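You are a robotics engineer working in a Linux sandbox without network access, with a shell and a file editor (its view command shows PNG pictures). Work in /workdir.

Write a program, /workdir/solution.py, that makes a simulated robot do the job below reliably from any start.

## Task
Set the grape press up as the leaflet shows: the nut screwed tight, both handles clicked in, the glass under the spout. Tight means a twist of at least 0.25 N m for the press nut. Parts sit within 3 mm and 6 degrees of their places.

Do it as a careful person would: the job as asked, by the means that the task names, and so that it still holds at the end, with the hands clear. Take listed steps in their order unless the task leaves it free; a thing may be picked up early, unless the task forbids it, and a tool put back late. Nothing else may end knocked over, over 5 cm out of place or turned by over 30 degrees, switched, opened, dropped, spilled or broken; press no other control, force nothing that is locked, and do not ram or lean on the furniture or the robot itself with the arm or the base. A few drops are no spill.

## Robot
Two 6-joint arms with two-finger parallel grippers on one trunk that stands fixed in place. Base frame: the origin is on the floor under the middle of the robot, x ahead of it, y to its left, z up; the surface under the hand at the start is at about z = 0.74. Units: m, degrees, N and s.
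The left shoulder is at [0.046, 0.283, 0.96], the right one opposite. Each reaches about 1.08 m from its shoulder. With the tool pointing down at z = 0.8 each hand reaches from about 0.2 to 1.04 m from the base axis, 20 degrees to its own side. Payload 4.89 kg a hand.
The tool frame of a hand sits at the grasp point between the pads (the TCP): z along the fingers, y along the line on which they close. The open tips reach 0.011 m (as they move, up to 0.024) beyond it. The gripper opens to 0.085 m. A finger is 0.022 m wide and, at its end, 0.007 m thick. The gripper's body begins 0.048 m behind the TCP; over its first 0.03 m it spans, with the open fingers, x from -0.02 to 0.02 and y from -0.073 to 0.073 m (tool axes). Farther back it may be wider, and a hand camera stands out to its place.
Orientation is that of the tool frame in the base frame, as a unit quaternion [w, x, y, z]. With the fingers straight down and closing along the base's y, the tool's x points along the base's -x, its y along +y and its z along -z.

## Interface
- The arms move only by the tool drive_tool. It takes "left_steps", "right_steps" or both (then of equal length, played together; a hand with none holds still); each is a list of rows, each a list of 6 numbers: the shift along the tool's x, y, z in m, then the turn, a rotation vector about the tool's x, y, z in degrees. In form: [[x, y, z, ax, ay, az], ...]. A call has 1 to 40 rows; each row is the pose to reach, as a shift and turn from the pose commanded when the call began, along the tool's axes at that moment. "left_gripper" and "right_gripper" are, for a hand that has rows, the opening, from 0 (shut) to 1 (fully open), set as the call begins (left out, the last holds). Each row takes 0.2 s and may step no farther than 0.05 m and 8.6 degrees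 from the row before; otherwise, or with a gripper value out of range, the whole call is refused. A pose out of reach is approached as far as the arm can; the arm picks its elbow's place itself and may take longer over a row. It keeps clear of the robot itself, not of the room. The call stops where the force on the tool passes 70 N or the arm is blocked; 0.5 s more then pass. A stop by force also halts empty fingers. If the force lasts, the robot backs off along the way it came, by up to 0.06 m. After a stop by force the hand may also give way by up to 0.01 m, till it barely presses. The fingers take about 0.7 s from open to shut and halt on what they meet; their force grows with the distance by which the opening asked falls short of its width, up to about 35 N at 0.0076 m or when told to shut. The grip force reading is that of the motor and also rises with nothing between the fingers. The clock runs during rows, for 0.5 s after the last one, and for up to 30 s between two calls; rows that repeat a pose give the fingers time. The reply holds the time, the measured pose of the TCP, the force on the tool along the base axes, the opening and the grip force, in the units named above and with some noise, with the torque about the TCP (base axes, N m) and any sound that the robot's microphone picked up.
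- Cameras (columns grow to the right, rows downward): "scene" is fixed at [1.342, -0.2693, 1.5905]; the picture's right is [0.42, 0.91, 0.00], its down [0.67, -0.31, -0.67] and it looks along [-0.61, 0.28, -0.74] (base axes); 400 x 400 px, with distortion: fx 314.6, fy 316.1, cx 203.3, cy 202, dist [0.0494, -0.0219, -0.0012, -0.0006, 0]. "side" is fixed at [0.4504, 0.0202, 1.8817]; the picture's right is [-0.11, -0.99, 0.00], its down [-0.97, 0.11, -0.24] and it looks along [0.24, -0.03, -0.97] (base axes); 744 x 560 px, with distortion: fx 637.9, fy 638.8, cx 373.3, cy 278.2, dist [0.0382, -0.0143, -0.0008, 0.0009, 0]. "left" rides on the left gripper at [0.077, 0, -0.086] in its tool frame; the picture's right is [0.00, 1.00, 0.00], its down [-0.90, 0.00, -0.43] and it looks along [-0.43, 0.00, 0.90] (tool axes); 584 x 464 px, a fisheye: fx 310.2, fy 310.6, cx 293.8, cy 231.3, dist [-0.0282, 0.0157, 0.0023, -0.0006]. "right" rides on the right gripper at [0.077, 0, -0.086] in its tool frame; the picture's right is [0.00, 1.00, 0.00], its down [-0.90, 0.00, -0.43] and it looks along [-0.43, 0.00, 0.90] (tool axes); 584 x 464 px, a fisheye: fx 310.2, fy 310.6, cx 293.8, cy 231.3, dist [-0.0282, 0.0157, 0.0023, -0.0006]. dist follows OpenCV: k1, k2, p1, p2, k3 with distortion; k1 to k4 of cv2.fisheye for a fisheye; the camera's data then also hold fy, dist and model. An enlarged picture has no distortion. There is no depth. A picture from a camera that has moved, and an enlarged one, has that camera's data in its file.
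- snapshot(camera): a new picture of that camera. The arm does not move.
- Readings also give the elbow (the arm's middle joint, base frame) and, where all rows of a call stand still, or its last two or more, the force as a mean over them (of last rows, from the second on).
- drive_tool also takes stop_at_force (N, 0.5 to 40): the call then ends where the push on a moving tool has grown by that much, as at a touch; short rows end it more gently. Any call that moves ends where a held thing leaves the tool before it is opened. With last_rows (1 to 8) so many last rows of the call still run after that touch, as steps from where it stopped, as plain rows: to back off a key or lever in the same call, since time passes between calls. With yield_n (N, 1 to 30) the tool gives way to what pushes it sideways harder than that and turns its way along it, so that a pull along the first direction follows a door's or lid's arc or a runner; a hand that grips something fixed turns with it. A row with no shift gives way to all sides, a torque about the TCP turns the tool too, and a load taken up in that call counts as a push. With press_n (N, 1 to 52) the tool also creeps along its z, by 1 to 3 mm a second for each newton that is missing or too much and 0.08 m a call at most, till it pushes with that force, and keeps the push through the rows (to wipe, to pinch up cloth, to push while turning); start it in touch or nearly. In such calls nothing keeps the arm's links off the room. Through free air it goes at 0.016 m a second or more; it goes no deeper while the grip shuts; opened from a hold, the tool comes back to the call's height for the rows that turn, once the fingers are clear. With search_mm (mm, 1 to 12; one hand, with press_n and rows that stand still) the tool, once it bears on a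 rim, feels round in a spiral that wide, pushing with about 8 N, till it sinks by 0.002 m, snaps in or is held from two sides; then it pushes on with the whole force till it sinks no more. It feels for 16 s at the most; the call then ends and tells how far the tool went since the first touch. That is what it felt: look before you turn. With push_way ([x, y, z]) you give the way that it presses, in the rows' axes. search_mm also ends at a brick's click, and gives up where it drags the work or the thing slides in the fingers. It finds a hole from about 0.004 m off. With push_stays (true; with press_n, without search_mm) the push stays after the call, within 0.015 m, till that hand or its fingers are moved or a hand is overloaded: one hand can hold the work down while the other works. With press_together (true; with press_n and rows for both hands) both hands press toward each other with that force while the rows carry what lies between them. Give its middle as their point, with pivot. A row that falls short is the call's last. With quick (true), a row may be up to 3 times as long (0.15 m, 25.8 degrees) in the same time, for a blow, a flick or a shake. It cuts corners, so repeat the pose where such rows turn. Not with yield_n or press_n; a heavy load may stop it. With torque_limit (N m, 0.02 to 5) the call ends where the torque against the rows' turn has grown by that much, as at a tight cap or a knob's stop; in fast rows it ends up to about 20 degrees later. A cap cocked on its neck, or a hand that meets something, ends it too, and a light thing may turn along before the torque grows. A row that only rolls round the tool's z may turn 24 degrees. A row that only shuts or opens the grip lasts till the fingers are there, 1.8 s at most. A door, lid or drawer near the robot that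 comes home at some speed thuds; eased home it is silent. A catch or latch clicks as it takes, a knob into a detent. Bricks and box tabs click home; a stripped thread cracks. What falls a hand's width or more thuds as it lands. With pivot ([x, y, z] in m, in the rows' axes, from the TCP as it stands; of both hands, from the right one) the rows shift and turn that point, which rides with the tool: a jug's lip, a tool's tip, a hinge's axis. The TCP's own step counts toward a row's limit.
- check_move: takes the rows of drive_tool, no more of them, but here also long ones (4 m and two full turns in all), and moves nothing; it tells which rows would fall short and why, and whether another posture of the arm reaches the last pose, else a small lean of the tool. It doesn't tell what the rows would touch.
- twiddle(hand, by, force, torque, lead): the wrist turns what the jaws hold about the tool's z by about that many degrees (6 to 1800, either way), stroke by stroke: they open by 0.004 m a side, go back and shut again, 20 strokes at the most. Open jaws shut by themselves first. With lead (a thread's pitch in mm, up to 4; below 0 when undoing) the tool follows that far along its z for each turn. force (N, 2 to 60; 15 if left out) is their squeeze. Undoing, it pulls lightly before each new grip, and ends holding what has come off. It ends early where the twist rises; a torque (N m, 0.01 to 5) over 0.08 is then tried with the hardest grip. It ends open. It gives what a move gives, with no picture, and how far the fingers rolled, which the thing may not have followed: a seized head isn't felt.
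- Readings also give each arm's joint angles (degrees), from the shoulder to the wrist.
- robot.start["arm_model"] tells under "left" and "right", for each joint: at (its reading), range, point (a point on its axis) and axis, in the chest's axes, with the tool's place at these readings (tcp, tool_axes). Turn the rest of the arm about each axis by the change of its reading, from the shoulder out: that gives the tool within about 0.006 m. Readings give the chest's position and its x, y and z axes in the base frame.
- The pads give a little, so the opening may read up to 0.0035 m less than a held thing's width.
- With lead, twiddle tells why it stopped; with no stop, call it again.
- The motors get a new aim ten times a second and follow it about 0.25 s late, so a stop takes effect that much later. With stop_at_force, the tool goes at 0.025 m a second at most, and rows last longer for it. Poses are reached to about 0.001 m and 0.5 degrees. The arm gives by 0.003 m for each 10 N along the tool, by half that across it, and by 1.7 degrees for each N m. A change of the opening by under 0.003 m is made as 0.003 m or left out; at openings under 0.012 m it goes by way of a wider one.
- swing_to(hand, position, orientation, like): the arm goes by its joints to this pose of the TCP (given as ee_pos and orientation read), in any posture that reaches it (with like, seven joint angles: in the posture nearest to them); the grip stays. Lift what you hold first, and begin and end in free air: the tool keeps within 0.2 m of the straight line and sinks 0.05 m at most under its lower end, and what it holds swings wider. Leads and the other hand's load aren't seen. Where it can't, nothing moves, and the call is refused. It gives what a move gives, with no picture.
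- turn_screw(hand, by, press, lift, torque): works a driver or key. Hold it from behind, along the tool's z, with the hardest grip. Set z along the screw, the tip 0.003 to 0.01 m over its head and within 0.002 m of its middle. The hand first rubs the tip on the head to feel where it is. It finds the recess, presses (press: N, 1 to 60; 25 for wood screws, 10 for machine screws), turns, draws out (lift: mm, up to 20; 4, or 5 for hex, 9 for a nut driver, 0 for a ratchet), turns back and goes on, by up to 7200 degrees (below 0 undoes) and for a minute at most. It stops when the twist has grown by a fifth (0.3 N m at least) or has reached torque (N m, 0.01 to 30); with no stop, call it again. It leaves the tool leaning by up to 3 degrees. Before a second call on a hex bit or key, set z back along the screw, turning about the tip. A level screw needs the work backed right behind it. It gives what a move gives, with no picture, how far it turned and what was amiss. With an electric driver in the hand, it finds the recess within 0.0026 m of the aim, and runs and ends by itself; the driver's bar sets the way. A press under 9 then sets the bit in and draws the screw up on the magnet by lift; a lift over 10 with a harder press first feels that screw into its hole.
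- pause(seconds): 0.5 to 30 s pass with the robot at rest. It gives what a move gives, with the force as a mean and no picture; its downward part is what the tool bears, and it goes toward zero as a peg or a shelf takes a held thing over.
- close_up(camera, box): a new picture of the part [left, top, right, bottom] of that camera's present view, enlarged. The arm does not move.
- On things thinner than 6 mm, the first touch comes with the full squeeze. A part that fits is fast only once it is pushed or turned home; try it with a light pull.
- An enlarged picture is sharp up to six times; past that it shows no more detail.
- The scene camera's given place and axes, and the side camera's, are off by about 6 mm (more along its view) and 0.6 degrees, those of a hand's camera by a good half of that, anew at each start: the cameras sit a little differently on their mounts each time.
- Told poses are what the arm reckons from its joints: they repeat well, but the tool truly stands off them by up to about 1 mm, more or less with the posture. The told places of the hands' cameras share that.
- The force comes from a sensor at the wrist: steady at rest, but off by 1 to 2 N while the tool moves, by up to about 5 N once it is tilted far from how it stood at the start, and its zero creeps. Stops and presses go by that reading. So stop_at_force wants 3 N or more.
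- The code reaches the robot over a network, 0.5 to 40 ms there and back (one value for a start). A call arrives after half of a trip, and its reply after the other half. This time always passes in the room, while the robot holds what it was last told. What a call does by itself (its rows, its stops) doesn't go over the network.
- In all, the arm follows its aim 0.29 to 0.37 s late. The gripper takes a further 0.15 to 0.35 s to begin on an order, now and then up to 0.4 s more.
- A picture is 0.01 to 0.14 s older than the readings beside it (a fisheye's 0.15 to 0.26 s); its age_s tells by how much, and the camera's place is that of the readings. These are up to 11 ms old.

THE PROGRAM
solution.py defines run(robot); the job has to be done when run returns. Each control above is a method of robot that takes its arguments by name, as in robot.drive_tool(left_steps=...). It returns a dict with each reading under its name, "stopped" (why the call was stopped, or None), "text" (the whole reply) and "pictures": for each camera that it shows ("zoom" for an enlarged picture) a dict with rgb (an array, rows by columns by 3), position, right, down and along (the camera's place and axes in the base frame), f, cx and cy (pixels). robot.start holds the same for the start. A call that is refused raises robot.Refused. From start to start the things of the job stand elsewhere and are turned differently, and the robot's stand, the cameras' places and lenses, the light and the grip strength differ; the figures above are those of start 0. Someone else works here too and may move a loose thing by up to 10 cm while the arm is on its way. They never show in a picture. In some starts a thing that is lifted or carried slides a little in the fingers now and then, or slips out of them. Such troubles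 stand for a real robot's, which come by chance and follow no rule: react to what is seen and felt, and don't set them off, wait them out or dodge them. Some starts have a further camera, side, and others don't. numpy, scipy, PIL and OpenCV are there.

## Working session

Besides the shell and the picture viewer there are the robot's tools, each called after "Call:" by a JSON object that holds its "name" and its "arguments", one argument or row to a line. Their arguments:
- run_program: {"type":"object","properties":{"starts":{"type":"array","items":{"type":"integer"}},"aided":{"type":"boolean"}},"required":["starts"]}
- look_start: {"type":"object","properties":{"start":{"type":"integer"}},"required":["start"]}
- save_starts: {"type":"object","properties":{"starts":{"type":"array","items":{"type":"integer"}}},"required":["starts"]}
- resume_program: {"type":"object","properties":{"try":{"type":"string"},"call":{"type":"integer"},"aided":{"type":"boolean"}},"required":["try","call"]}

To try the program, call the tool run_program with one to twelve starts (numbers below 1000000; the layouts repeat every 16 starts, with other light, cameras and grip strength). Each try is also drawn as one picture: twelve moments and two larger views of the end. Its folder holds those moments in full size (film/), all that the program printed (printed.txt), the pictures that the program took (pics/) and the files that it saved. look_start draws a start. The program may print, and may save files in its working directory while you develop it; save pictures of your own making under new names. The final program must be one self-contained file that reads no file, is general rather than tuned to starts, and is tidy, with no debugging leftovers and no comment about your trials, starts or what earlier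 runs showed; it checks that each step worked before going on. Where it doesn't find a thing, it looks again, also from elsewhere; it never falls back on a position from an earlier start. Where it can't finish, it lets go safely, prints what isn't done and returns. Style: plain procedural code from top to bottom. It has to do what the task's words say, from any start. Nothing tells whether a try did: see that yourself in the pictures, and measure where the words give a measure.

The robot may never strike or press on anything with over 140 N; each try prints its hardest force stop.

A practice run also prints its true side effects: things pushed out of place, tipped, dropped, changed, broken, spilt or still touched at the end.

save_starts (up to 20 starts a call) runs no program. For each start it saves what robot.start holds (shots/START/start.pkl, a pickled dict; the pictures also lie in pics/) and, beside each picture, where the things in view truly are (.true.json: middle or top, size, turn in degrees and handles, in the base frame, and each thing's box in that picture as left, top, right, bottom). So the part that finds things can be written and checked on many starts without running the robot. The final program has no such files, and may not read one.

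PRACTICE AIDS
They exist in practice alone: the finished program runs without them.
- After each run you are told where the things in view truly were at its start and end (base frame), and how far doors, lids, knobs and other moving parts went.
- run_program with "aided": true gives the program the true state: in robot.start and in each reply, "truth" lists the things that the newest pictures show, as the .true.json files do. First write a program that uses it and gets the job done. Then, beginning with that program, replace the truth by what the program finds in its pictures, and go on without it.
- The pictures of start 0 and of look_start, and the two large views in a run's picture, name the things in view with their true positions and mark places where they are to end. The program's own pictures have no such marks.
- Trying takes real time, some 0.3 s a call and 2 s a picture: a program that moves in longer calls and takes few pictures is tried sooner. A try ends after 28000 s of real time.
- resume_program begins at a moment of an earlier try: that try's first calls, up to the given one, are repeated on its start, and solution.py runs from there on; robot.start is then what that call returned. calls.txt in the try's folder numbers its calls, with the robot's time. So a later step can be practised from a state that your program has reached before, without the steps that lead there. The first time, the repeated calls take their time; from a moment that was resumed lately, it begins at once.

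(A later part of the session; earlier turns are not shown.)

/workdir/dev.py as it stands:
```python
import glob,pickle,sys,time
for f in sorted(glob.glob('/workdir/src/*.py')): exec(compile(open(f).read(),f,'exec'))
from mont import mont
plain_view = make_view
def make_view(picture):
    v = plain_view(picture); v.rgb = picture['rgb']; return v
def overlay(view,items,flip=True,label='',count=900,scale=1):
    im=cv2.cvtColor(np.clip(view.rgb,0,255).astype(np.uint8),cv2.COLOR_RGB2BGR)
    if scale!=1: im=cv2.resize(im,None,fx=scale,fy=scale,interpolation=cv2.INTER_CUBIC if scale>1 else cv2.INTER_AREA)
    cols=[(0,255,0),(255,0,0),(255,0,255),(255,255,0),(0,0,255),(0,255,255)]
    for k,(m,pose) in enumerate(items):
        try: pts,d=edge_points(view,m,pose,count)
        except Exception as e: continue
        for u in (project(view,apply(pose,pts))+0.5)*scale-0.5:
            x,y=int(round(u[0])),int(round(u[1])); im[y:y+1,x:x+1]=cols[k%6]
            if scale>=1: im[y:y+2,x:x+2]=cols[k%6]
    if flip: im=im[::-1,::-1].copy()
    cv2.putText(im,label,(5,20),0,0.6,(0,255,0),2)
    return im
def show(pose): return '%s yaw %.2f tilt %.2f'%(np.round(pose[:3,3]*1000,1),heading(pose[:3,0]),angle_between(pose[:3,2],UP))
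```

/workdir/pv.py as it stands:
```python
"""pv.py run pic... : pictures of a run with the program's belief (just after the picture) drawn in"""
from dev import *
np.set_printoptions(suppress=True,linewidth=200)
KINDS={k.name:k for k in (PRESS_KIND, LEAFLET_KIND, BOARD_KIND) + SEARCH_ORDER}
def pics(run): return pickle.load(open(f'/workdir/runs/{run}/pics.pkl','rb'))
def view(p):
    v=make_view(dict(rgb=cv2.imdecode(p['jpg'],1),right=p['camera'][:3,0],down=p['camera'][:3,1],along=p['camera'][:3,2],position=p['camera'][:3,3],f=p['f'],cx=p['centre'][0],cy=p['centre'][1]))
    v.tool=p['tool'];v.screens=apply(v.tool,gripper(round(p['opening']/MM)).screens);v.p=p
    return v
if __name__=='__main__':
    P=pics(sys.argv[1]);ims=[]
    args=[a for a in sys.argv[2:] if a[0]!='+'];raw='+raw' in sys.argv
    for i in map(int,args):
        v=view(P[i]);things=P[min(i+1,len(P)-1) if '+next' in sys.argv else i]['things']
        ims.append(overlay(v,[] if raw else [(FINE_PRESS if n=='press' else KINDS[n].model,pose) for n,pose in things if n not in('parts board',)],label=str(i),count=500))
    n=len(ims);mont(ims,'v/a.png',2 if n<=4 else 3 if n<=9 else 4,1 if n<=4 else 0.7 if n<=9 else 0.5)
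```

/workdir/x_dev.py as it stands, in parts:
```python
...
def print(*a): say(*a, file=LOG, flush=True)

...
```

```bash
cd /workdir && grep -h "FINAL brass grate" runs/02[3-7]*/log.txt | awk '{print $NF}' | sort -n | uniq -c; grep -h "SITS grate" runs/02[6-7]*/log.txt | awk '{print int($NF)}' | sort -n | uniq -c; python - <<'EOF'
from pv import *
P=pics('027_start114')
for i in (134,141,142,145,146,209,214):
    print(i,[(t['centre'],t['yaw'],t['tilt']) for t in P[i]['truth'] or [] if 'block' in t['name']])
EOF
python pv.py 027_start114 141 142 143 144 145 146 +next; grep "leaflet" runs/02[67]*/log.txt | cut -c10-
```

```text
     11 0
      5 2
     13 3
      5 4
      1 12
      6 0
     22 1
     26 2
      7 3
      2 4
      2 5
      3 6
134 [([0.585, 0.053, 0.902], -91.0, 0), ([0.612, 0.08, 0.915], -1.0, 0), ([0.611, 0.026, 0.915], 179.0, 0), ([0.638, 0.052, 0.902], 89.0, 0)]
141 [([0.585, 0.053, 0.902], -91.0, 0), ([0.612, 0.08, 0.915], -1.0, 0), ([0.611, 0.026, 0.915], 179.0, 0), ([0.638, 0.052, 0.902], 89.0, 0)]
142 [([0.585, 0.053, 0.902], -91.0, 0), ([0.612, 0.08, 0.915], -1.0, 0), ([0.611, 0.026, 0.915], 179.0, 0), ([0.638, 0.052, 0.902], 89.0, 0)]
145 [([0.585, 0.053, 0.902], -91.0, 0), ([0.612, 0.08, 0.915], -1.0, 0), ([0.611, 0.026, 0.915], 179.0, 0), ([0.638, 0.052, 0.902], 89.0, 0)]
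146 [([0.585, 0.053, 0.902], -91.0, 0), ([0.612, 0.08, 0.915], -1.0, 0), ([0.611, 0.026, 0.915], 179.0, 0), ([0.638, 0.052, 0.902], 89.0, 0)]
209 [([0.585, 0.053, 0.902], -91.0, 0), ([0.612, 0.026, 0.915], -1.0, 0), ([0.612, 0.079, 0.915], 179.0, 0), ([0.639, 0.052, 0.902], 89.0, 0)]
214 [([0.585, 0.053, 0.902], -91.0, 0), ([0.612, 0.026, 0.915], -1.0, 0), ([0.612, 0.079, 0.915], 179.0, 0), ([0.639, 0.052, 0.902], 89.0, 0)]
start100/log.txt:found leaflet [965.6  90.1 739.1] yaw 0.9 tilt 0.4 0.57
start100/log.txt:refound leaflet [972.5  88.3 741.5] yaw 1.5 tilt 0.5
start101/log.txt:found leaflet [925.4 124.2 740.3] yaw -0.3 tilt 0.1 0.7
start101/log.txt:refound leaflet [926.2 124.4 741.9] yaw -1.4 tilt 0.3
start102/log.txt:found leaflet [926.7 281.5 740. ] yaw -3.5 tilt 0.2 0.63
start102/log.txt:refound leaflet [926.  282.8 742.4] yaw -3.6 tilt 0.4
start103/log.txt:found leaflet [977.6 144.4 739.8] yaw -9.0 tilt 0.3 0.72
start103/log.txt:refound leaflet [980.6 149.  741.7] yaw -8.8 tilt 0.6
start104/log.txt:found leaflet [926.8 224.9 741.9] yaw -5.0 tilt 0.2 0.73
start104/log.txt:refound leaflet [929.  222.  741.9] yaw -4.1 tilt 0.5
start105/log.txt:found leaflet [873.9  78.2 737.9] yaw -0.3 tilt 0.1 0.67
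start105/log.txt:refound leaflet [866.2  83.6 738.9] yaw -0.8 tilt 0.1
start106/log.txt:found leaflet [931.5 139.  738.4] yaw -3.3 tilt 0.2 0.64
start106/log.txt:refound leaflet [923.6 132.7 740.9] yaw -2.0 tilt 0.7
start107/log.txt:found leaflet [838.  246.3 737.5] yaw 8.3 tilt 0.1 0.62
start107/log.txt:refound leaflet [839.7 248.8 739.5] yaw 7.4 tilt 0.1
start108/log.txt:found leaflet [934.3  62.3 739.4] yaw -9.0 tilt 0.3 0.6
start108/log.txt:refound leaflet [925.9  57.3 742.4] yaw -7.6 tilt 0.7
start109/log.txt:found leaflet [834.8 310.3 738.5] yaw -4.3 tilt 0.3 0.68
start109/log.txt:refound leaflet [835.6 308.4 739.4] yaw -4.0 tilt 0.5
start110/log.txt:found leaflet [872.7  52.1 744.7] yaw 0.3 tilt 0.1 0.62
start110/log.txt:refound leaflet [870.6  50.  743.6] yaw 0.5 tilt 0.3
start111/log.txt:found leaflet [835.5  87.4 738.9] yaw 1.4 tilt 0.2 0.67
start111/log.txt:refound leaflet [835.1  85.2 739.2] yaw 2.4 tilt 0.2
start112/log.txt:found leaflet [985.9 214.5 741.7] yaw -4.5 tilt 0.2 0.67
start112/log.txt:refound leaflet [981.3 211.2 741.7] yaw -4.2 tilt 0.3
start113/log.txt:found leaflet [927.8 161.7 739.3] yaw 1.5 tilt 0.8 0.75
start113/log.txt:refound leaflet [919.1 165.7 741.6] yaw 1.5 tilt 1.0
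start114/log.txt:found leaflet [890.  241.9 740.5] yaw -0.7 tilt 0.2 0.6
start114/log.txt:refound leaflet [887.  241.8 743.2] yaw -0.8 tilt 0.3
start115/log.txt:found leaflet [825.5 293.1 740.2] yaw -2.4 tilt 0.5 0.72
start115/log.txt:refound leaflet [824.2 296.9 740.1] yaw -1.9 tilt 0.5
start116/log.txt:found leaflet [686.5 202.2 739.5] yaw 0.2 tilt 0.1 0.27
start116/log.txt:refound leaflet [688.2 207.  742.3] yaw 0.2 tilt 0.5
start117/log.txt:found leaflet [929.9 128.8 740. ] yaw -2.4 tilt 0.2 0.65
start117/log.txt:refound leaflet [928.2 124.3 742.5] yaw -1.1 tilt 0.6
start118/log.txt:found leaflet [929.1 282.2 739. ] yaw -3.5 tilt 0.2 0.72
start118/log.txt:refound leaflet [926.8 283.2 741.8] yaw -3.3 tilt 0.5
start119/log.txt:found leaflet [979.3 151.8 739.5] yaw -8.8 tilt 0.4 0.7
start119/log.txt:refound leaflet [979.6 149.5 741.2] yaw -8.5 tilt 0.7
start120/log.txt:found leaflet [928.4 217.5 738. ] yaw -3.9 tilt 0.3 0.64
start120/log.txt:refound leaflet [928.3 221.9 741.4] yaw -4.3 tilt 0.6
start121/log.txt:found leaflet [861.8  80.5 743.6] yaw -0.4 tilt 0.3 0.69
start121/log.txt:refound leaflet [860.3  81.4 745.9] yaw -0.1 tilt 0.4
start122/log.txt:found leaflet [915.3 130.6 742.9] yaw -1.8 tilt 0.1 0.69
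start122/log.txt:refound leaflet [921.2 133.5 742.3] yaw -2.3 tilt 0.4
start124/log.txt:found leaflet [930.8  60.3 739. ] yaw -8.8 tilt 0.4 0.58
start124/log.txt:refound leaflet [924.8  57.1 741.8] yaw -7.6 tilt 0.6
```

View /workdir/v/a.png

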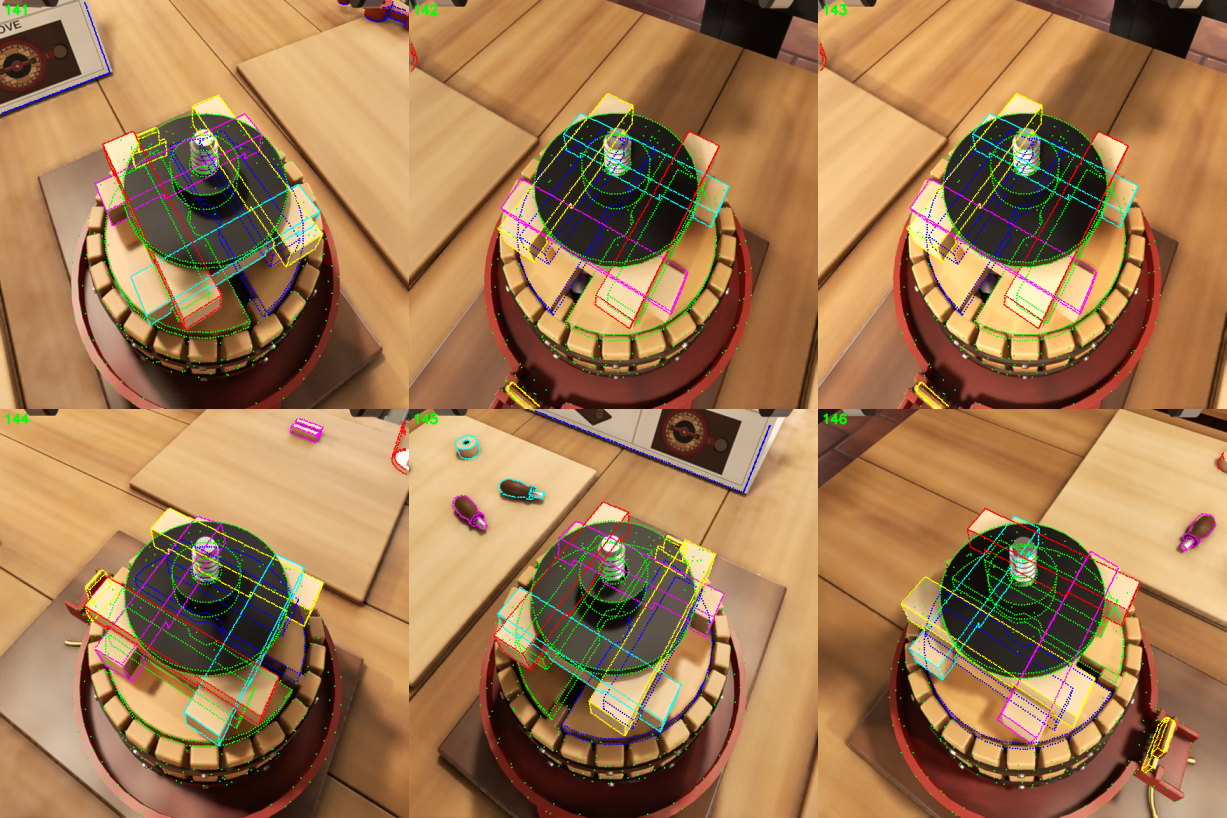

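```bash
cd /workdir && ls && wc -l src/*
```

```text
ba.py
build.py
c1.py
c2.pkl
c2.py
c3.py
cal.pkl
cal0.pkl
chk.py
d1.py
d10.py
d11.py
d12.py
d13.py
d14.py
d15.py
d16.py
d17.py
d18.py
d2.py
d3.py
d4.py
d5.py
d6.py
d7.py
d8.py
d9.py
dev.py
e1.py
e2.py
e3.py
e4.py
ed.py
found0.pkl
found1.pkl
found10.pkl
found11.pkl
found12.pkl
found13.pkl
found14.pkl
found15.pkl
found2.pkl
found3.pkl
found4.pkl
found5.pkl
found6.pkl
found7.pkl
found8.pkl
found9.pkl
h1.py
held.py
held2.pkl
held2.py
lg.py
lst.py
m1.pkl
m1.py
m2.py
m3.py
m4.pkl
m4.py
m5.py
meas.py
mont.py
o1.txt
o2.txt
off.py
pfit.py
pics
pv.py
rec.py
refits.py
runs
shots
sl.py
solution.py
src
src_ctx2
src_ctx3
src_ctx4
src_ctx5
src_ctx6
src_ctx7
src_ctx8
start0
t1.py
t2.py
t3.py
t4.py
t5.py
t6.py
t7.py
t8.py
tri.py
v
x_base.py
x_dev.py
x_rec.py
x_s1.py
x_s2.py
x_s3.py
x_s4.py
x_s5.py
x_s6.py
    95 src/10_head.py
   124 src/20_mesh.py
    66 src/30_parts.py
    86 src/35_kinds.py
   174 src/40_fit.py
   177 src/45_search.py
   260 src/50_arm.py
   309 src/60_find.py
   436 src/70_hold.py
   322 src/80_steps.py
  2049 total
```

```bash
cd /workdir && cat src/10_head* src/20_mesh* src/30_parts* src/35_kinds*
```

```text
"""Set up the grape press as its leaflet shows.

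Every part is known as a small mesh. Its pose is found by matching the mesh's edges with enlarged
pictures of the hand cameras, which are first calibrated on the press itself. Lengths are in metres,
except in the part drawings, which are in millimetres. A pose is a 4 x 4 matrix.
"""
from collections import Counter
from functools import cache
from itertools import islice, product

import cv2
import numpy as np
from scipy.spatial.transform import Rotation

MM = 0.001
X, Y, UP = np.eye(3)


class Record:
    """A bundle of named values."""

    def __init__(self, **values):
        vars(self).update(values)


def changed(record, **values):
    return Record(**{**vars(record), **values})


# ---------------------------------------------------------------- poses

def turn(vector):
    """The rotation matrix of a rotation vector in degrees."""
    return Rotation.from_rotvec(np.array(vector, float), degrees=True).as_matrix()


def turn_vector(matrix):
    return Rotation.from_matrix(matrix).as_rotvec(degrees=True)


def frame(place=(0, 0, 0), axes=None):
    pose = np.eye(4)
    pose[:3, 3] = place
    if axes is not None:
        pose[:3, :3] = axes
    return pose


def shift(x=0.0, y=0.0, z=0.0):
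    return frame((x, y, z))


def spin(x=0.0, y=0.0, z=0.0):
    return frame(axes=turn((x, y, z)))


def raised(pose, height):
    return shift(z=height) @ pose


def inverse(pose):
    return frame(-pose[:3, :3].T @ pose[:3, 3], pose[:3, :3].T)


def apply(pose, points):
    return np.asarray(points) @ pose[:3, :3].T + pose[:3, 3]


def unit(vector):
    return vector / np.maximum(np.linalg.norm(vector, axis=-1, keepdims=True), 1e-12)


def angle_between(a, b):
    return float(np.degrees(np.arccos(np.clip(unit(a) @ unit(b), -1, 1))))


def heading(vector):
    return float(np.degrees(np.arctan2(vector[1], vector[0])))


def swing(a, b):
    """The smallest rotation that takes direction a to direction b."""
    return turn(unit(np.cross(a, b)) * angle_between(a, b))


def nudged(pose, step):
    """The pose shifted by step[:3] and turned about its own origin by step[3:] (radians)."""
    return frame(pose[:3, 3] + step[:3], turn(np.degrees(step[3:])) @ pose[:3, :3])


def difference(pose, start):
    """The step that nudges start into pose."""
    return np.r_[pose[:3, 3] - start[:3, 3], np.radians(turn_vector(pose[:3, :3] @ start[:3, :3].T))]


# ---------------------------------------------------------------- meshes

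def make_bulk(corners, pose, bore=None):
    """The box round these corners; with a bore, the upright ring round them."""
    low, high = corners.min(0), corners.max(0)
    return Record(pose=pose @ frame((low + high) / 2), half=(high - low) / 2, bore=bore)


def prism(outline, low, high, pose=np.eye(4)):
    """A counter-clockwise outline drawn out along z."""
    n = len(outline)
    corners = np.array([(x, y, z) for z in (low, high) for x, y in outline]) * MM
    faces = [list(range(n))[::-1], list(range(n, 2 * n))]
    faces += [[i, (i + 1) % n, (i + 1) % n + n, i + n] for i in range(n)]
    return apply(pose, corners), faces, make_bulk(corners, pose)


def cuboid(x0, x1, y0, y1, z0, z1, pose=np.eye(4)):
    (x0, x1), (y0, y1) = sorted((x0, x1)), sorted((y0, y1))
    return prism([(x0, y0), (x1, y0), (x1, y1), (x0, y1)], z0, z1, pose)


def strut(start, end, width, depth, pose=np.eye(4)):
    """A bar between two points (y, z), width wide along x."""
    along = np.r_[0, np.subtract(end, start)]
    axes = frame(np.r_[0, start] * MM, spin(x=np.degrees(np.arctan2(-along[1], along[2])))[:3, :3])
    return cuboid(-width / 2, width / 2, -depth / 2, depth / 2, 0, np.linalg.norm(along), pose @ axes)


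def lathe(profile, x=0.0, y=0.0, sides=24):
    """A counter-clockwise loop of (radius, height) turned about an upright axis."""
    angles = np.arange(sides) * 2 * np.pi / sides
    corners = np.array([(x + r * np.cos(a), y + r * np.sin(a), z) for r, z in profile for a in angles]) * MM
    faces = []
    for i in range(len(profile)):
        j = (i + 1) % len(profile)
        if profile[i][0] or profile[j][0]:
            faces += [[i * sides + k, i * sides + (k + 1) % sides, j * sides + (k + 1) % sides, j * sides + k]
                      for k in range(sides)]
    return corners, faces, make_bulk(corners, np.eye(4), min(r for r, _ in profile) * MM)


def tube(inner, outer, low, high, x=0.0, y=0.0, sides=24):
    return lathe([(inner, low), (outer, low), (outer, high), (inner, high)], x, y, sides)


def skin_points(ends, triangles, area):
    """Points a few millimetres apart along the edges and over the faces."""
    spacing = max(4 * MM, np.sqrt(area.sum() / 6000))
    lines = [np.linspace(a, b, int(np.linalg.norm(b - a) / spacing) + 2) for a, b in ends]
    chance = np.random.default_rng(0)
    which = chance.choice(len(area), int(area.sum() / spacing ** 2), p=area / area.sum())
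    faces = (chance.dirichlet((1, 1, 1), len(which))[:, :, None] * triangles[which]).sum(1)
    points = np.concatenate(lines + [faces])
    return points[np.unique(np.round(points / spacing * 1.5), axis=0, return_index=True)[1]]


def mesh(*solids, clear=False):
    """The edges (with the normals of their two faces), triangles, skin and bulks of some solids."""
    ends, normals, triangles = [], [], []
    for corners, faces, _ in solids:
        beside = {}
        for face in faces:
            loop = corners[face]
            after = np.roll(loop, -1, 0)
            normal = unit(np.cross(loop, after).sum(0))
            for a, b in zip(face, face[1:] + face[:1]):
                beside.setdefault((min(a, b), max(a, b)), []).append(normal)
            if len(face) == 4:
                triangles += [loop[[0, 1, 2]], loop[[0, 2, 3]]]
            else:
                triangles += [np.array([loop.mean(0), a, b]) for a, b in zip(loop, after)]
        for pair, both in beside.items():
            if len(both) == 2:
                ends.append(corners[list(pair)])
                normals.append(both)
    ends, normals, triangles = np.array(ends), np.array(normals), np.array(triangles)
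    area = np.linalg.norm(np.cross(triangles[:, 1] - triangles[:, 0], triangles[:, 2] - triangles[:, 0]), axis=1) / 2
    crease = (normals[:, 0] * normals[:, 1]).sum(1) < 0.6
    corners = np.unique(ends.reshape(-1, 3), axis=0)
    middle = (corners.min(0) + corners.max(0)) / 2
    return Record(ends=ends, normals=normals, crease=crease, triangles=triangles[area > 1e-9], clear=clear,
                  corners=corners, middle=middle, radius=np.linalg.norm(corners - middle, axis=1).max(),
                  skin=np.concatenate([corners, skin_points(ends[crease], triangles, area)]),
                  bulks=[bulk for _, _, bulk in solids])


def joined(things):
    """One mesh, for matching only, of several things at their poses."""
    return Record(ends=np.concatenate([apply(thing.pose, thing.model.ends) for thing in things]),
                  normals=np.concatenate([thing.model.normals @ thing.pose[:3, :3].T for thing in things]),
                  triangles=np.concatenate([apply(thing.pose, thing.model.triangles) for thing in things]),
                  crease=np.concatenate([thing.model.crease for thing in things]), clear=False)


def centre_of(thing):
    return apply(thing.pose, thing.model.middle)


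def depth_outside(bulk, points):
    """The distance from a bulk of points given in its frame; below zero inside it."""
    beyond = np.abs(points) - bulk.half
    if bulk.bore is not None:
        radius = np.hypot(points[:, 0], points[:, 1])
        beyond[:, 0] = np.maximum(radius - bulk.half[0], bulk.bore - radius if bulk.bore else -1)
        beyond[:, 1] = -1
    outside = np.maximum(beyond, 0)
    return np.sqrt(np.einsum("ij,ij->i", outside, outside)) + np.minimum(np.maximum.reduce(beyond.T), 0)


def clearance(points, things, limit):
    """How near the points come to the things, told up to limit."""
    low, high = points.min(0) - limit, points.max(0) + limit
    for thing in things:
        centre = apply(thing.pose, thing.model.middle)
        if np.linalg.norm(centre - np.clip(centre, low, high)) > thing.model.radius:
            continue
        local = apply(inverse(thing.pose), points)
        local = local[((local > thing.model.corners.min(0) - limit) & (local < thing.model.corners.max(0) + limit)).all(1)]
        for bulk in thing.model.bulks if len(local) else ():
            limit = min(limit, depth_outside(bulk, apply(inverse(bulk.pose), local)).min())
    return limit


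# ---------------------------------------------------------------- drawings

TABLE_HEIGHT = 0.74
BOARD_HEIGHT = 0.012
ALONG_Y = frame(axes=[[1, 0, 0], [0, 0, -1], [0, 1, 0]])
ALONG_X = frame(axes=[[0, 0, 1], [1, 0, 0], [0, 1, 0]])
BOTH = (1, -1)

BASE = cuboid(-100, 170, -95, 95, 0, 14)
TRAY = lathe([(0, 75.5), (86.9, 75.5), (86.9, 92), (82.8, 92), (82.8, 78.3), (0, 78.3)], sides=48)
SPOUT = prism([(-17.8, 74.6), (17.8, 74.6), (17.8, 92), (15.1, 92), (15.1, 78.3), (-15.1, 78.3), (-15.1, 92),
               (-17.8, 92)], 86, 111.7, ALONG_X)
POSTS = [cuboid(x, x + 3.8, 10.7 * side, 17.8 * side, 78, 96) for x in (86.6, 94.6) for side in BOTH]
RIBS = [cuboid(48 * side, 58 * side, -2.9, 2.9, 120, 145.8) for side in BOTH]
SPINDLE = lathe([(0, 120), (5.95, 120), (5.95, 221), (4.3, 225.7), (0, 225.7)], sides=16)
GRAPES = tube(0, 59, 78, 120)
BASKET = tube(58, 66, 78, 146, sides=48)
STAVES = [cuboid(58.1, 65.7, -6.4, 6.4, 78, 145.8, spin(z=15 * k)) for k in range(24)]
HOOPS = [tube(65.9, 66.5, low, low + 11.5, sides=48) for low in (88.3, 124.4)]

TABLE = mesh(cuboid(-2000, 2000, -2000, 2000, -200, 0))
PRESS = mesh(BASE, TRAY, SPOUT, SPINDLE, GRAPES, BASKET, *RIBS, *POSTS, tube(0, 80, 14, 76))
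FINE_PRESS = mesh(TRAY, SPOUT, SPINDLE, GRAPES, *RIBS, *POSTS, *STAVES, *HOOPS)
BOARD = mesh(cuboid(-145, 145, -130, 130, 0, 12))
SLANT = shift(z=3 * MM) @ spin(y=28)
LEAFLET = changed(mesh(cuboid(0, 4, -210, 210, 0, 300, SLANT)), bulks=mesh(cuboid(-6, 70, -215, 215, 0, 305, SLANT)).bulks)
LEAFLET_TOP = mesh(cuboid(0, 4, -210, 210, 38, 300, SLANT))
PRESS_TOP = mesh(TRAY, BASKET)
STAND = mesh(tube(4.7, 13, 0, 16))
HOLDER = mesh(*[cuboid(2.2 * side, 10.2 * side, -18, 18, 0, 12) for side in BOTH])

GRATE = mesh(cuboid(-1.3, 1.3, -13.9, 13.9, 0.1, 20), cuboid(-1.9, 1.9, -8.4, 8.4, 20, 37.9))
HALF_BOARD = mesh(prism([(56.2 * np.cos(a), 56.2 * np.sin(a)) for a in np.linspace(0.076, np.pi - 0.076, 17)]
                        + [(-9, 4.3), (-4.9, 8.2), (4.9, 8.2), (9, 4.3)], 0, 12),
                  cuboid(-39.4, 39.4, 18.3, 35.2, 12, 27.9))
NOTCHED_END = [(16.35, -8.85), (16.35, -3.05), (37.15, -3.05), (37.15, -8.85), (47.85, -8.85), (47.85, 8.85)]
BLOCK = mesh(prism(NOTCHED_END + [(-x, z) for x, z in NOTCHED_END[::-1]], -8.85, 8.85, ALONG_Y))
PLATE = mesh(tube(7, 40, 0, 6, sides=32), tube(7, 16, 6, 20))
NUT = mesh(lathe([(6.6, 2.2), (8, 0), (15.1, 0), (15.1, 24), (6.6, 24)]),
           *[cuboid(14.5 * side, 40 * side, -4.9, 4.9, 7, 19) for side in BOTH],
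           *[lathe([(4.5, 4), (9.5, 4), (9.5, 22), (6, 22), (4.5, 19.2)], 48 * side) for side in BOTH])
HANDLE = mesh(lathe([(0, -28), (2.8, -28), (4, -25.3), (4, -14), (8, -14), (8, -10), (6.6, -5.7), (9.5, 4), (9.5, 20),
                     (5, 26), (0, 26)]))
GLASS = mesh(lathe([(0, 0), (23, 0), (27, 52), (25, 52), (21, 5), (0, 5)], sides=32), clear=True)


def tip_reach(opening):
    """How far the finger tips stand beyond the TCP at this opening."""
    return np.sqrt(0.0575 ** 2 - (opening / 2 - 0.0057) ** 2) - 0.033


@cache
def gripper(opening):
    """The hand with its camera in the tool's frame, for an opening in whole millimetres."""
    gap, tip = opening / 2, tip_reach(opening * MM) / MM
    fingers = []
    for side in (np.eye(4), spin(z=180)):
        fingers += [cuboid(-11, 11, gap, gap + 7.5, tip - 37.5, tip, side),
                    cuboid(-8, 8, gap + 7, gap + 13, tip - 40, tip - 6, side),
                    cuboid(-14, 14, gap + 2, gap + 32, tip - 52, tip - 38, side),
                    strut((gap + 25, tip - 46), (58, -78), 28, 20, side),
                    strut((gap + 7.5, tip - 42), (13, -80), 39, 12, side)]
    hand = mesh(*fingers, cuboid(-19.5, 19.5, -42, 42, -100, -48), tube(0, 38, -200, -98, sides=12),
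                cuboid(-55, -30, -18, 18, -122, -82), cuboid(64, 101, -17, 17, -116, -78), cuboid(30, 80, -8, 8, -128, -100))
    hand.screens = mesh(*fingers).triangles
    return hand
# ---------------------------------------------------------------- kinds of things

def make_grips(point, closing, approach, width, bites, pitches, slides=(0,), cost=0):
    """Ways to hold a part round a point (mm). The fingers' foremost corners go a bite beyond that point,
    are pitched about the closing direction, and may slide along the part."""
    grips = []
    along = np.cross(closing, approach)
    for bite, pitch, slide, side in product(bites, pitches, slides, BOTH):
        way, slope = turn(closing * pitch) @ approach, np.radians(max(abs(pitch), 0.01))
        chord = (min(bite / np.tan(slope), 22 / np.cos(slope) - bite * np.tan(slope)) - bite * np.tan(slope)) / 2
        tips = (point + (slide + np.sign(pitch) * (11 * np.cos(slope) - chord)) * along
                + (bite - 11 * np.sin(slope)) * approach)
        axes = np.array([np.cross(side * closing, way), side * closing, way]).T
        grips.append(Record(pose=frame(tips * MM - way * tip_reach(width * MM), axes), width=width * MM, shallow=bite < 3,
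                            cost=cost + abs(pitch) / 25 + abs(slide) / 16 + (max(bites) - bite) / 8))
    return grips


def rolled_over(height, x=0, y=0):
    """A turn about a level axis at this height (mm)."""
    return shift(z=height * MM) @ spin(x, y) @ shift(z=-height * MM)


def make_kind(name, model, count=1, rests=((0, 0, 0, 360),), leans=(), twins=(), least=0.5, ways=1, grips=()):
    """A sort of thing. A rest is a usual way of lying: turns about x and y, and the range of headings to try;
    tumbles are all the others. Twins are turns after which it looks much the same; in so many ways about its z
    it is the same. It counts as seen where at least that share of its edges is borne out."""
    tumbles = [(tilt * np.cos(way), tilt * np.sin(way), 0, 360) for tilt in np.arange(0, 181, 20)
               for way in np.linspace(0, 2 * np.pi / ways, int(17 * np.sin(np.radians(tilt)) / ways) + 1, endpoint=False)]
    return Record(name=name, model=model, count=count, rests=rests, tumbles=tumbles, leans=leans, twins=twins,
                  least=least, grips=grips, alike=[spin(z=360 * k / ways) for k in range(ways)])


ROUND = (0, 0, 0, 1)
OBLONG = (0, 0, 0, 180)
LYING = (0, 90, 0, 360)
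PRESS_KIND = make_kind("press", PRESS, least=0.3)
LEAFLET_KIND = make_kind("leaflet", LEAFLET, 1, [(0, 0, -30, 30)], least=0.2)
BOARD_KIND = make_kind("parts board", BOARD, 2, [OBLONG], least=0.25)
STAND_KIND = make_kind("stand", STAND, 2, [ROUND])
HOLDER_KIND = make_kind("grate's holder", HOLDER, 1, [OBLONG], least=0.45)
GRATE_KIND = make_kind(
    "grate", GRATE, 1, [LYING], (10,), least=0.42, ways=2,
    grips=make_grips((0, 0, 31), Y, -UP, 18, (7,), (0, 10, 20, 30))
    + make_grips((2, 0, 32), Y, -X, 18, (2.8,), (0, -30, -45), cost=2)
    + make_grips((1.3, 0, 8), Y, -X, 28, (1.6,), (0, 30, 45), cost=3))
HALF_KIND = make_kind(
    "half round board", HALF_BOARD, 2, [(0, 0, 0, 360), (0, 180, 0, 360)], (10, 20), [rolled_over(6, y=180)],
    grips=make_grips((0, 26.75, 22), Y, -UP, 18, (4, 7), (0, 15, -15, 25, -25, 35, -35), (0, 10, -10, 20, -20))
    + make_grips((0, 30.3, 4), Y, UP, 52, (6,), (0, 25, -25, 45, -45), cost=2)
    + make_grips((0, 48, 6), UP, -Y, 12, (6,), (0, 35, -35), (0, 18, -18), cost=3)
    + make_grips((0, 10, 6), UP, Y, 12, (5,), (0, 35, -35), (30, -30), cost=2)
    + [grip for side in BOTH for grip in make_grips((49 * side, 12, 6), UP, -side * X, 12, (6, 12), (0, 35, -35), cost=3)])
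BLOCK_KIND = make_kind(
    "notched block", BLOCK, 4, [OBLONG], (10,), [spin(x=90 * k) for k in (1, 2, 3)], least=0.45, ways=2,
    grips=make_grips((0, 0, 4), Y, -UP, 18, (4, 9), (0, 15, 25, 35, 45), (0, -10, -20, -30))
    + make_grips((0, 0, 9), Y, -UP, 18, (4.5, 12), (0, 25, -25), (0, -40), cost=2)
    + make_grips((0, 9, 0), UP, -Y, 18, (4.5, 12), (0, 30, -30), (0, 41, -41), cost=2)
    + make_grips((0, 0, -9), Y, UP, 18, (4.5, 12), (0, 30, -30), (0, 41), cost=2))
PLATE_KIND = make_kind(
    "thrust plate", PLATE, 1, [ROUND, (180, 0, 0, 1)], (9, 17), [rolled_over(3, x=180)], least=0.45, ways=18,
    grips=make_grips((0, 0, 14), Y, -UP, 32, (5,), (0, 15, 30))
    + make_grips((0, 0, 3), Y, UP, 80, (6,), (0, 25, 45), cost=2)
    + make_grips((32, 0, 3), UP, -X, 6, (6,), (0,), cost=3))
NUT_KIND = make_kind(
    "nut", NUT, 1, [OBLONG, (90, 0, 0, 360)], (12, 25), [rolled_over(13, x=180)], ways=2,
    grips=make_grips((0, 0, 14), Y, -UP, 30.4, (8,), (0, 12, 24))
    + make_grips((0, 0, 18), Y, -UP, 30.4, (4,), (0, 24), cost=1)
    + make_grips((0, 0, 5), Y, UP, 30.4, (4,), (0, 24, 40), cost=2)
    + make_grips((48, 0, 12), Y, UP, 19, (6,), (0, 30, -30), cost=3)
    + make_grips((48, 0, 14), Y, -UP, 19, (10,), (0, 30, -30), cost=6)
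    + [grip for side in BOTH for grip in make_grips((48, 0, 13), UP, side * Y, 18, (6,), (0, 30, -30), cost=3)])
HANDLE_KIND = make_kind(
    "handle", HANDLE, 2, [LYING], (18,), [spin(x=180)], least=0.42, ways=24,
    grips=make_grips((0, 0, 12), Y, -X, 19, (6.5,), (-30, -45, -60), cost=-1)
    + make_grips((0, 0, 12), Y, -UP, 19, (8,), (0, 20))
    + make_grips((0, 0, 12), Y, -X, 19, (6.5,), (0, 20), cost=2)
    + make_grips((0, 0, -1), UP, -X, 54, (6,), (0,), (0, 7, -7), cost=3)
    + make_grips((0, 0, -12), Y, -X, 16, (5,), (0, 30), (0, -7), cost=4))
GLASS_KIND = make_kind(
    "glass", GLASS, 1, [ROUND, (0, 86, 0, 360)], (12, 25), [rolled_over(26, x=180)], least=0.38, ways=18,
    grips=make_grips((0, 0, 44), Y, -UP, 53, (14,), (0, 15, 30, 45))
    + make_grips((0, 0, 38), Y, -X, 52, (8,), (0, -30, -45), cost=2)
    + make_grips((0, 0, 8), Y, UP, 48, (10,), (0, 25, 45), cost=2))
PART_KINDS = (GRATE_KIND, HALF_KIND, BLOCK_KIND, PLATE_KIND, NUT_KIND, HANDLE_KIND, GLASS_KIND)
SEARCH_ORDER = (HALF_KIND, PLATE_KIND, NUT_KIND, STAND_KIND, HOLDER_KIND, BLOCK_KIND, HANDLE_KIND, GLASS_KIND, GRATE_KIND)
```

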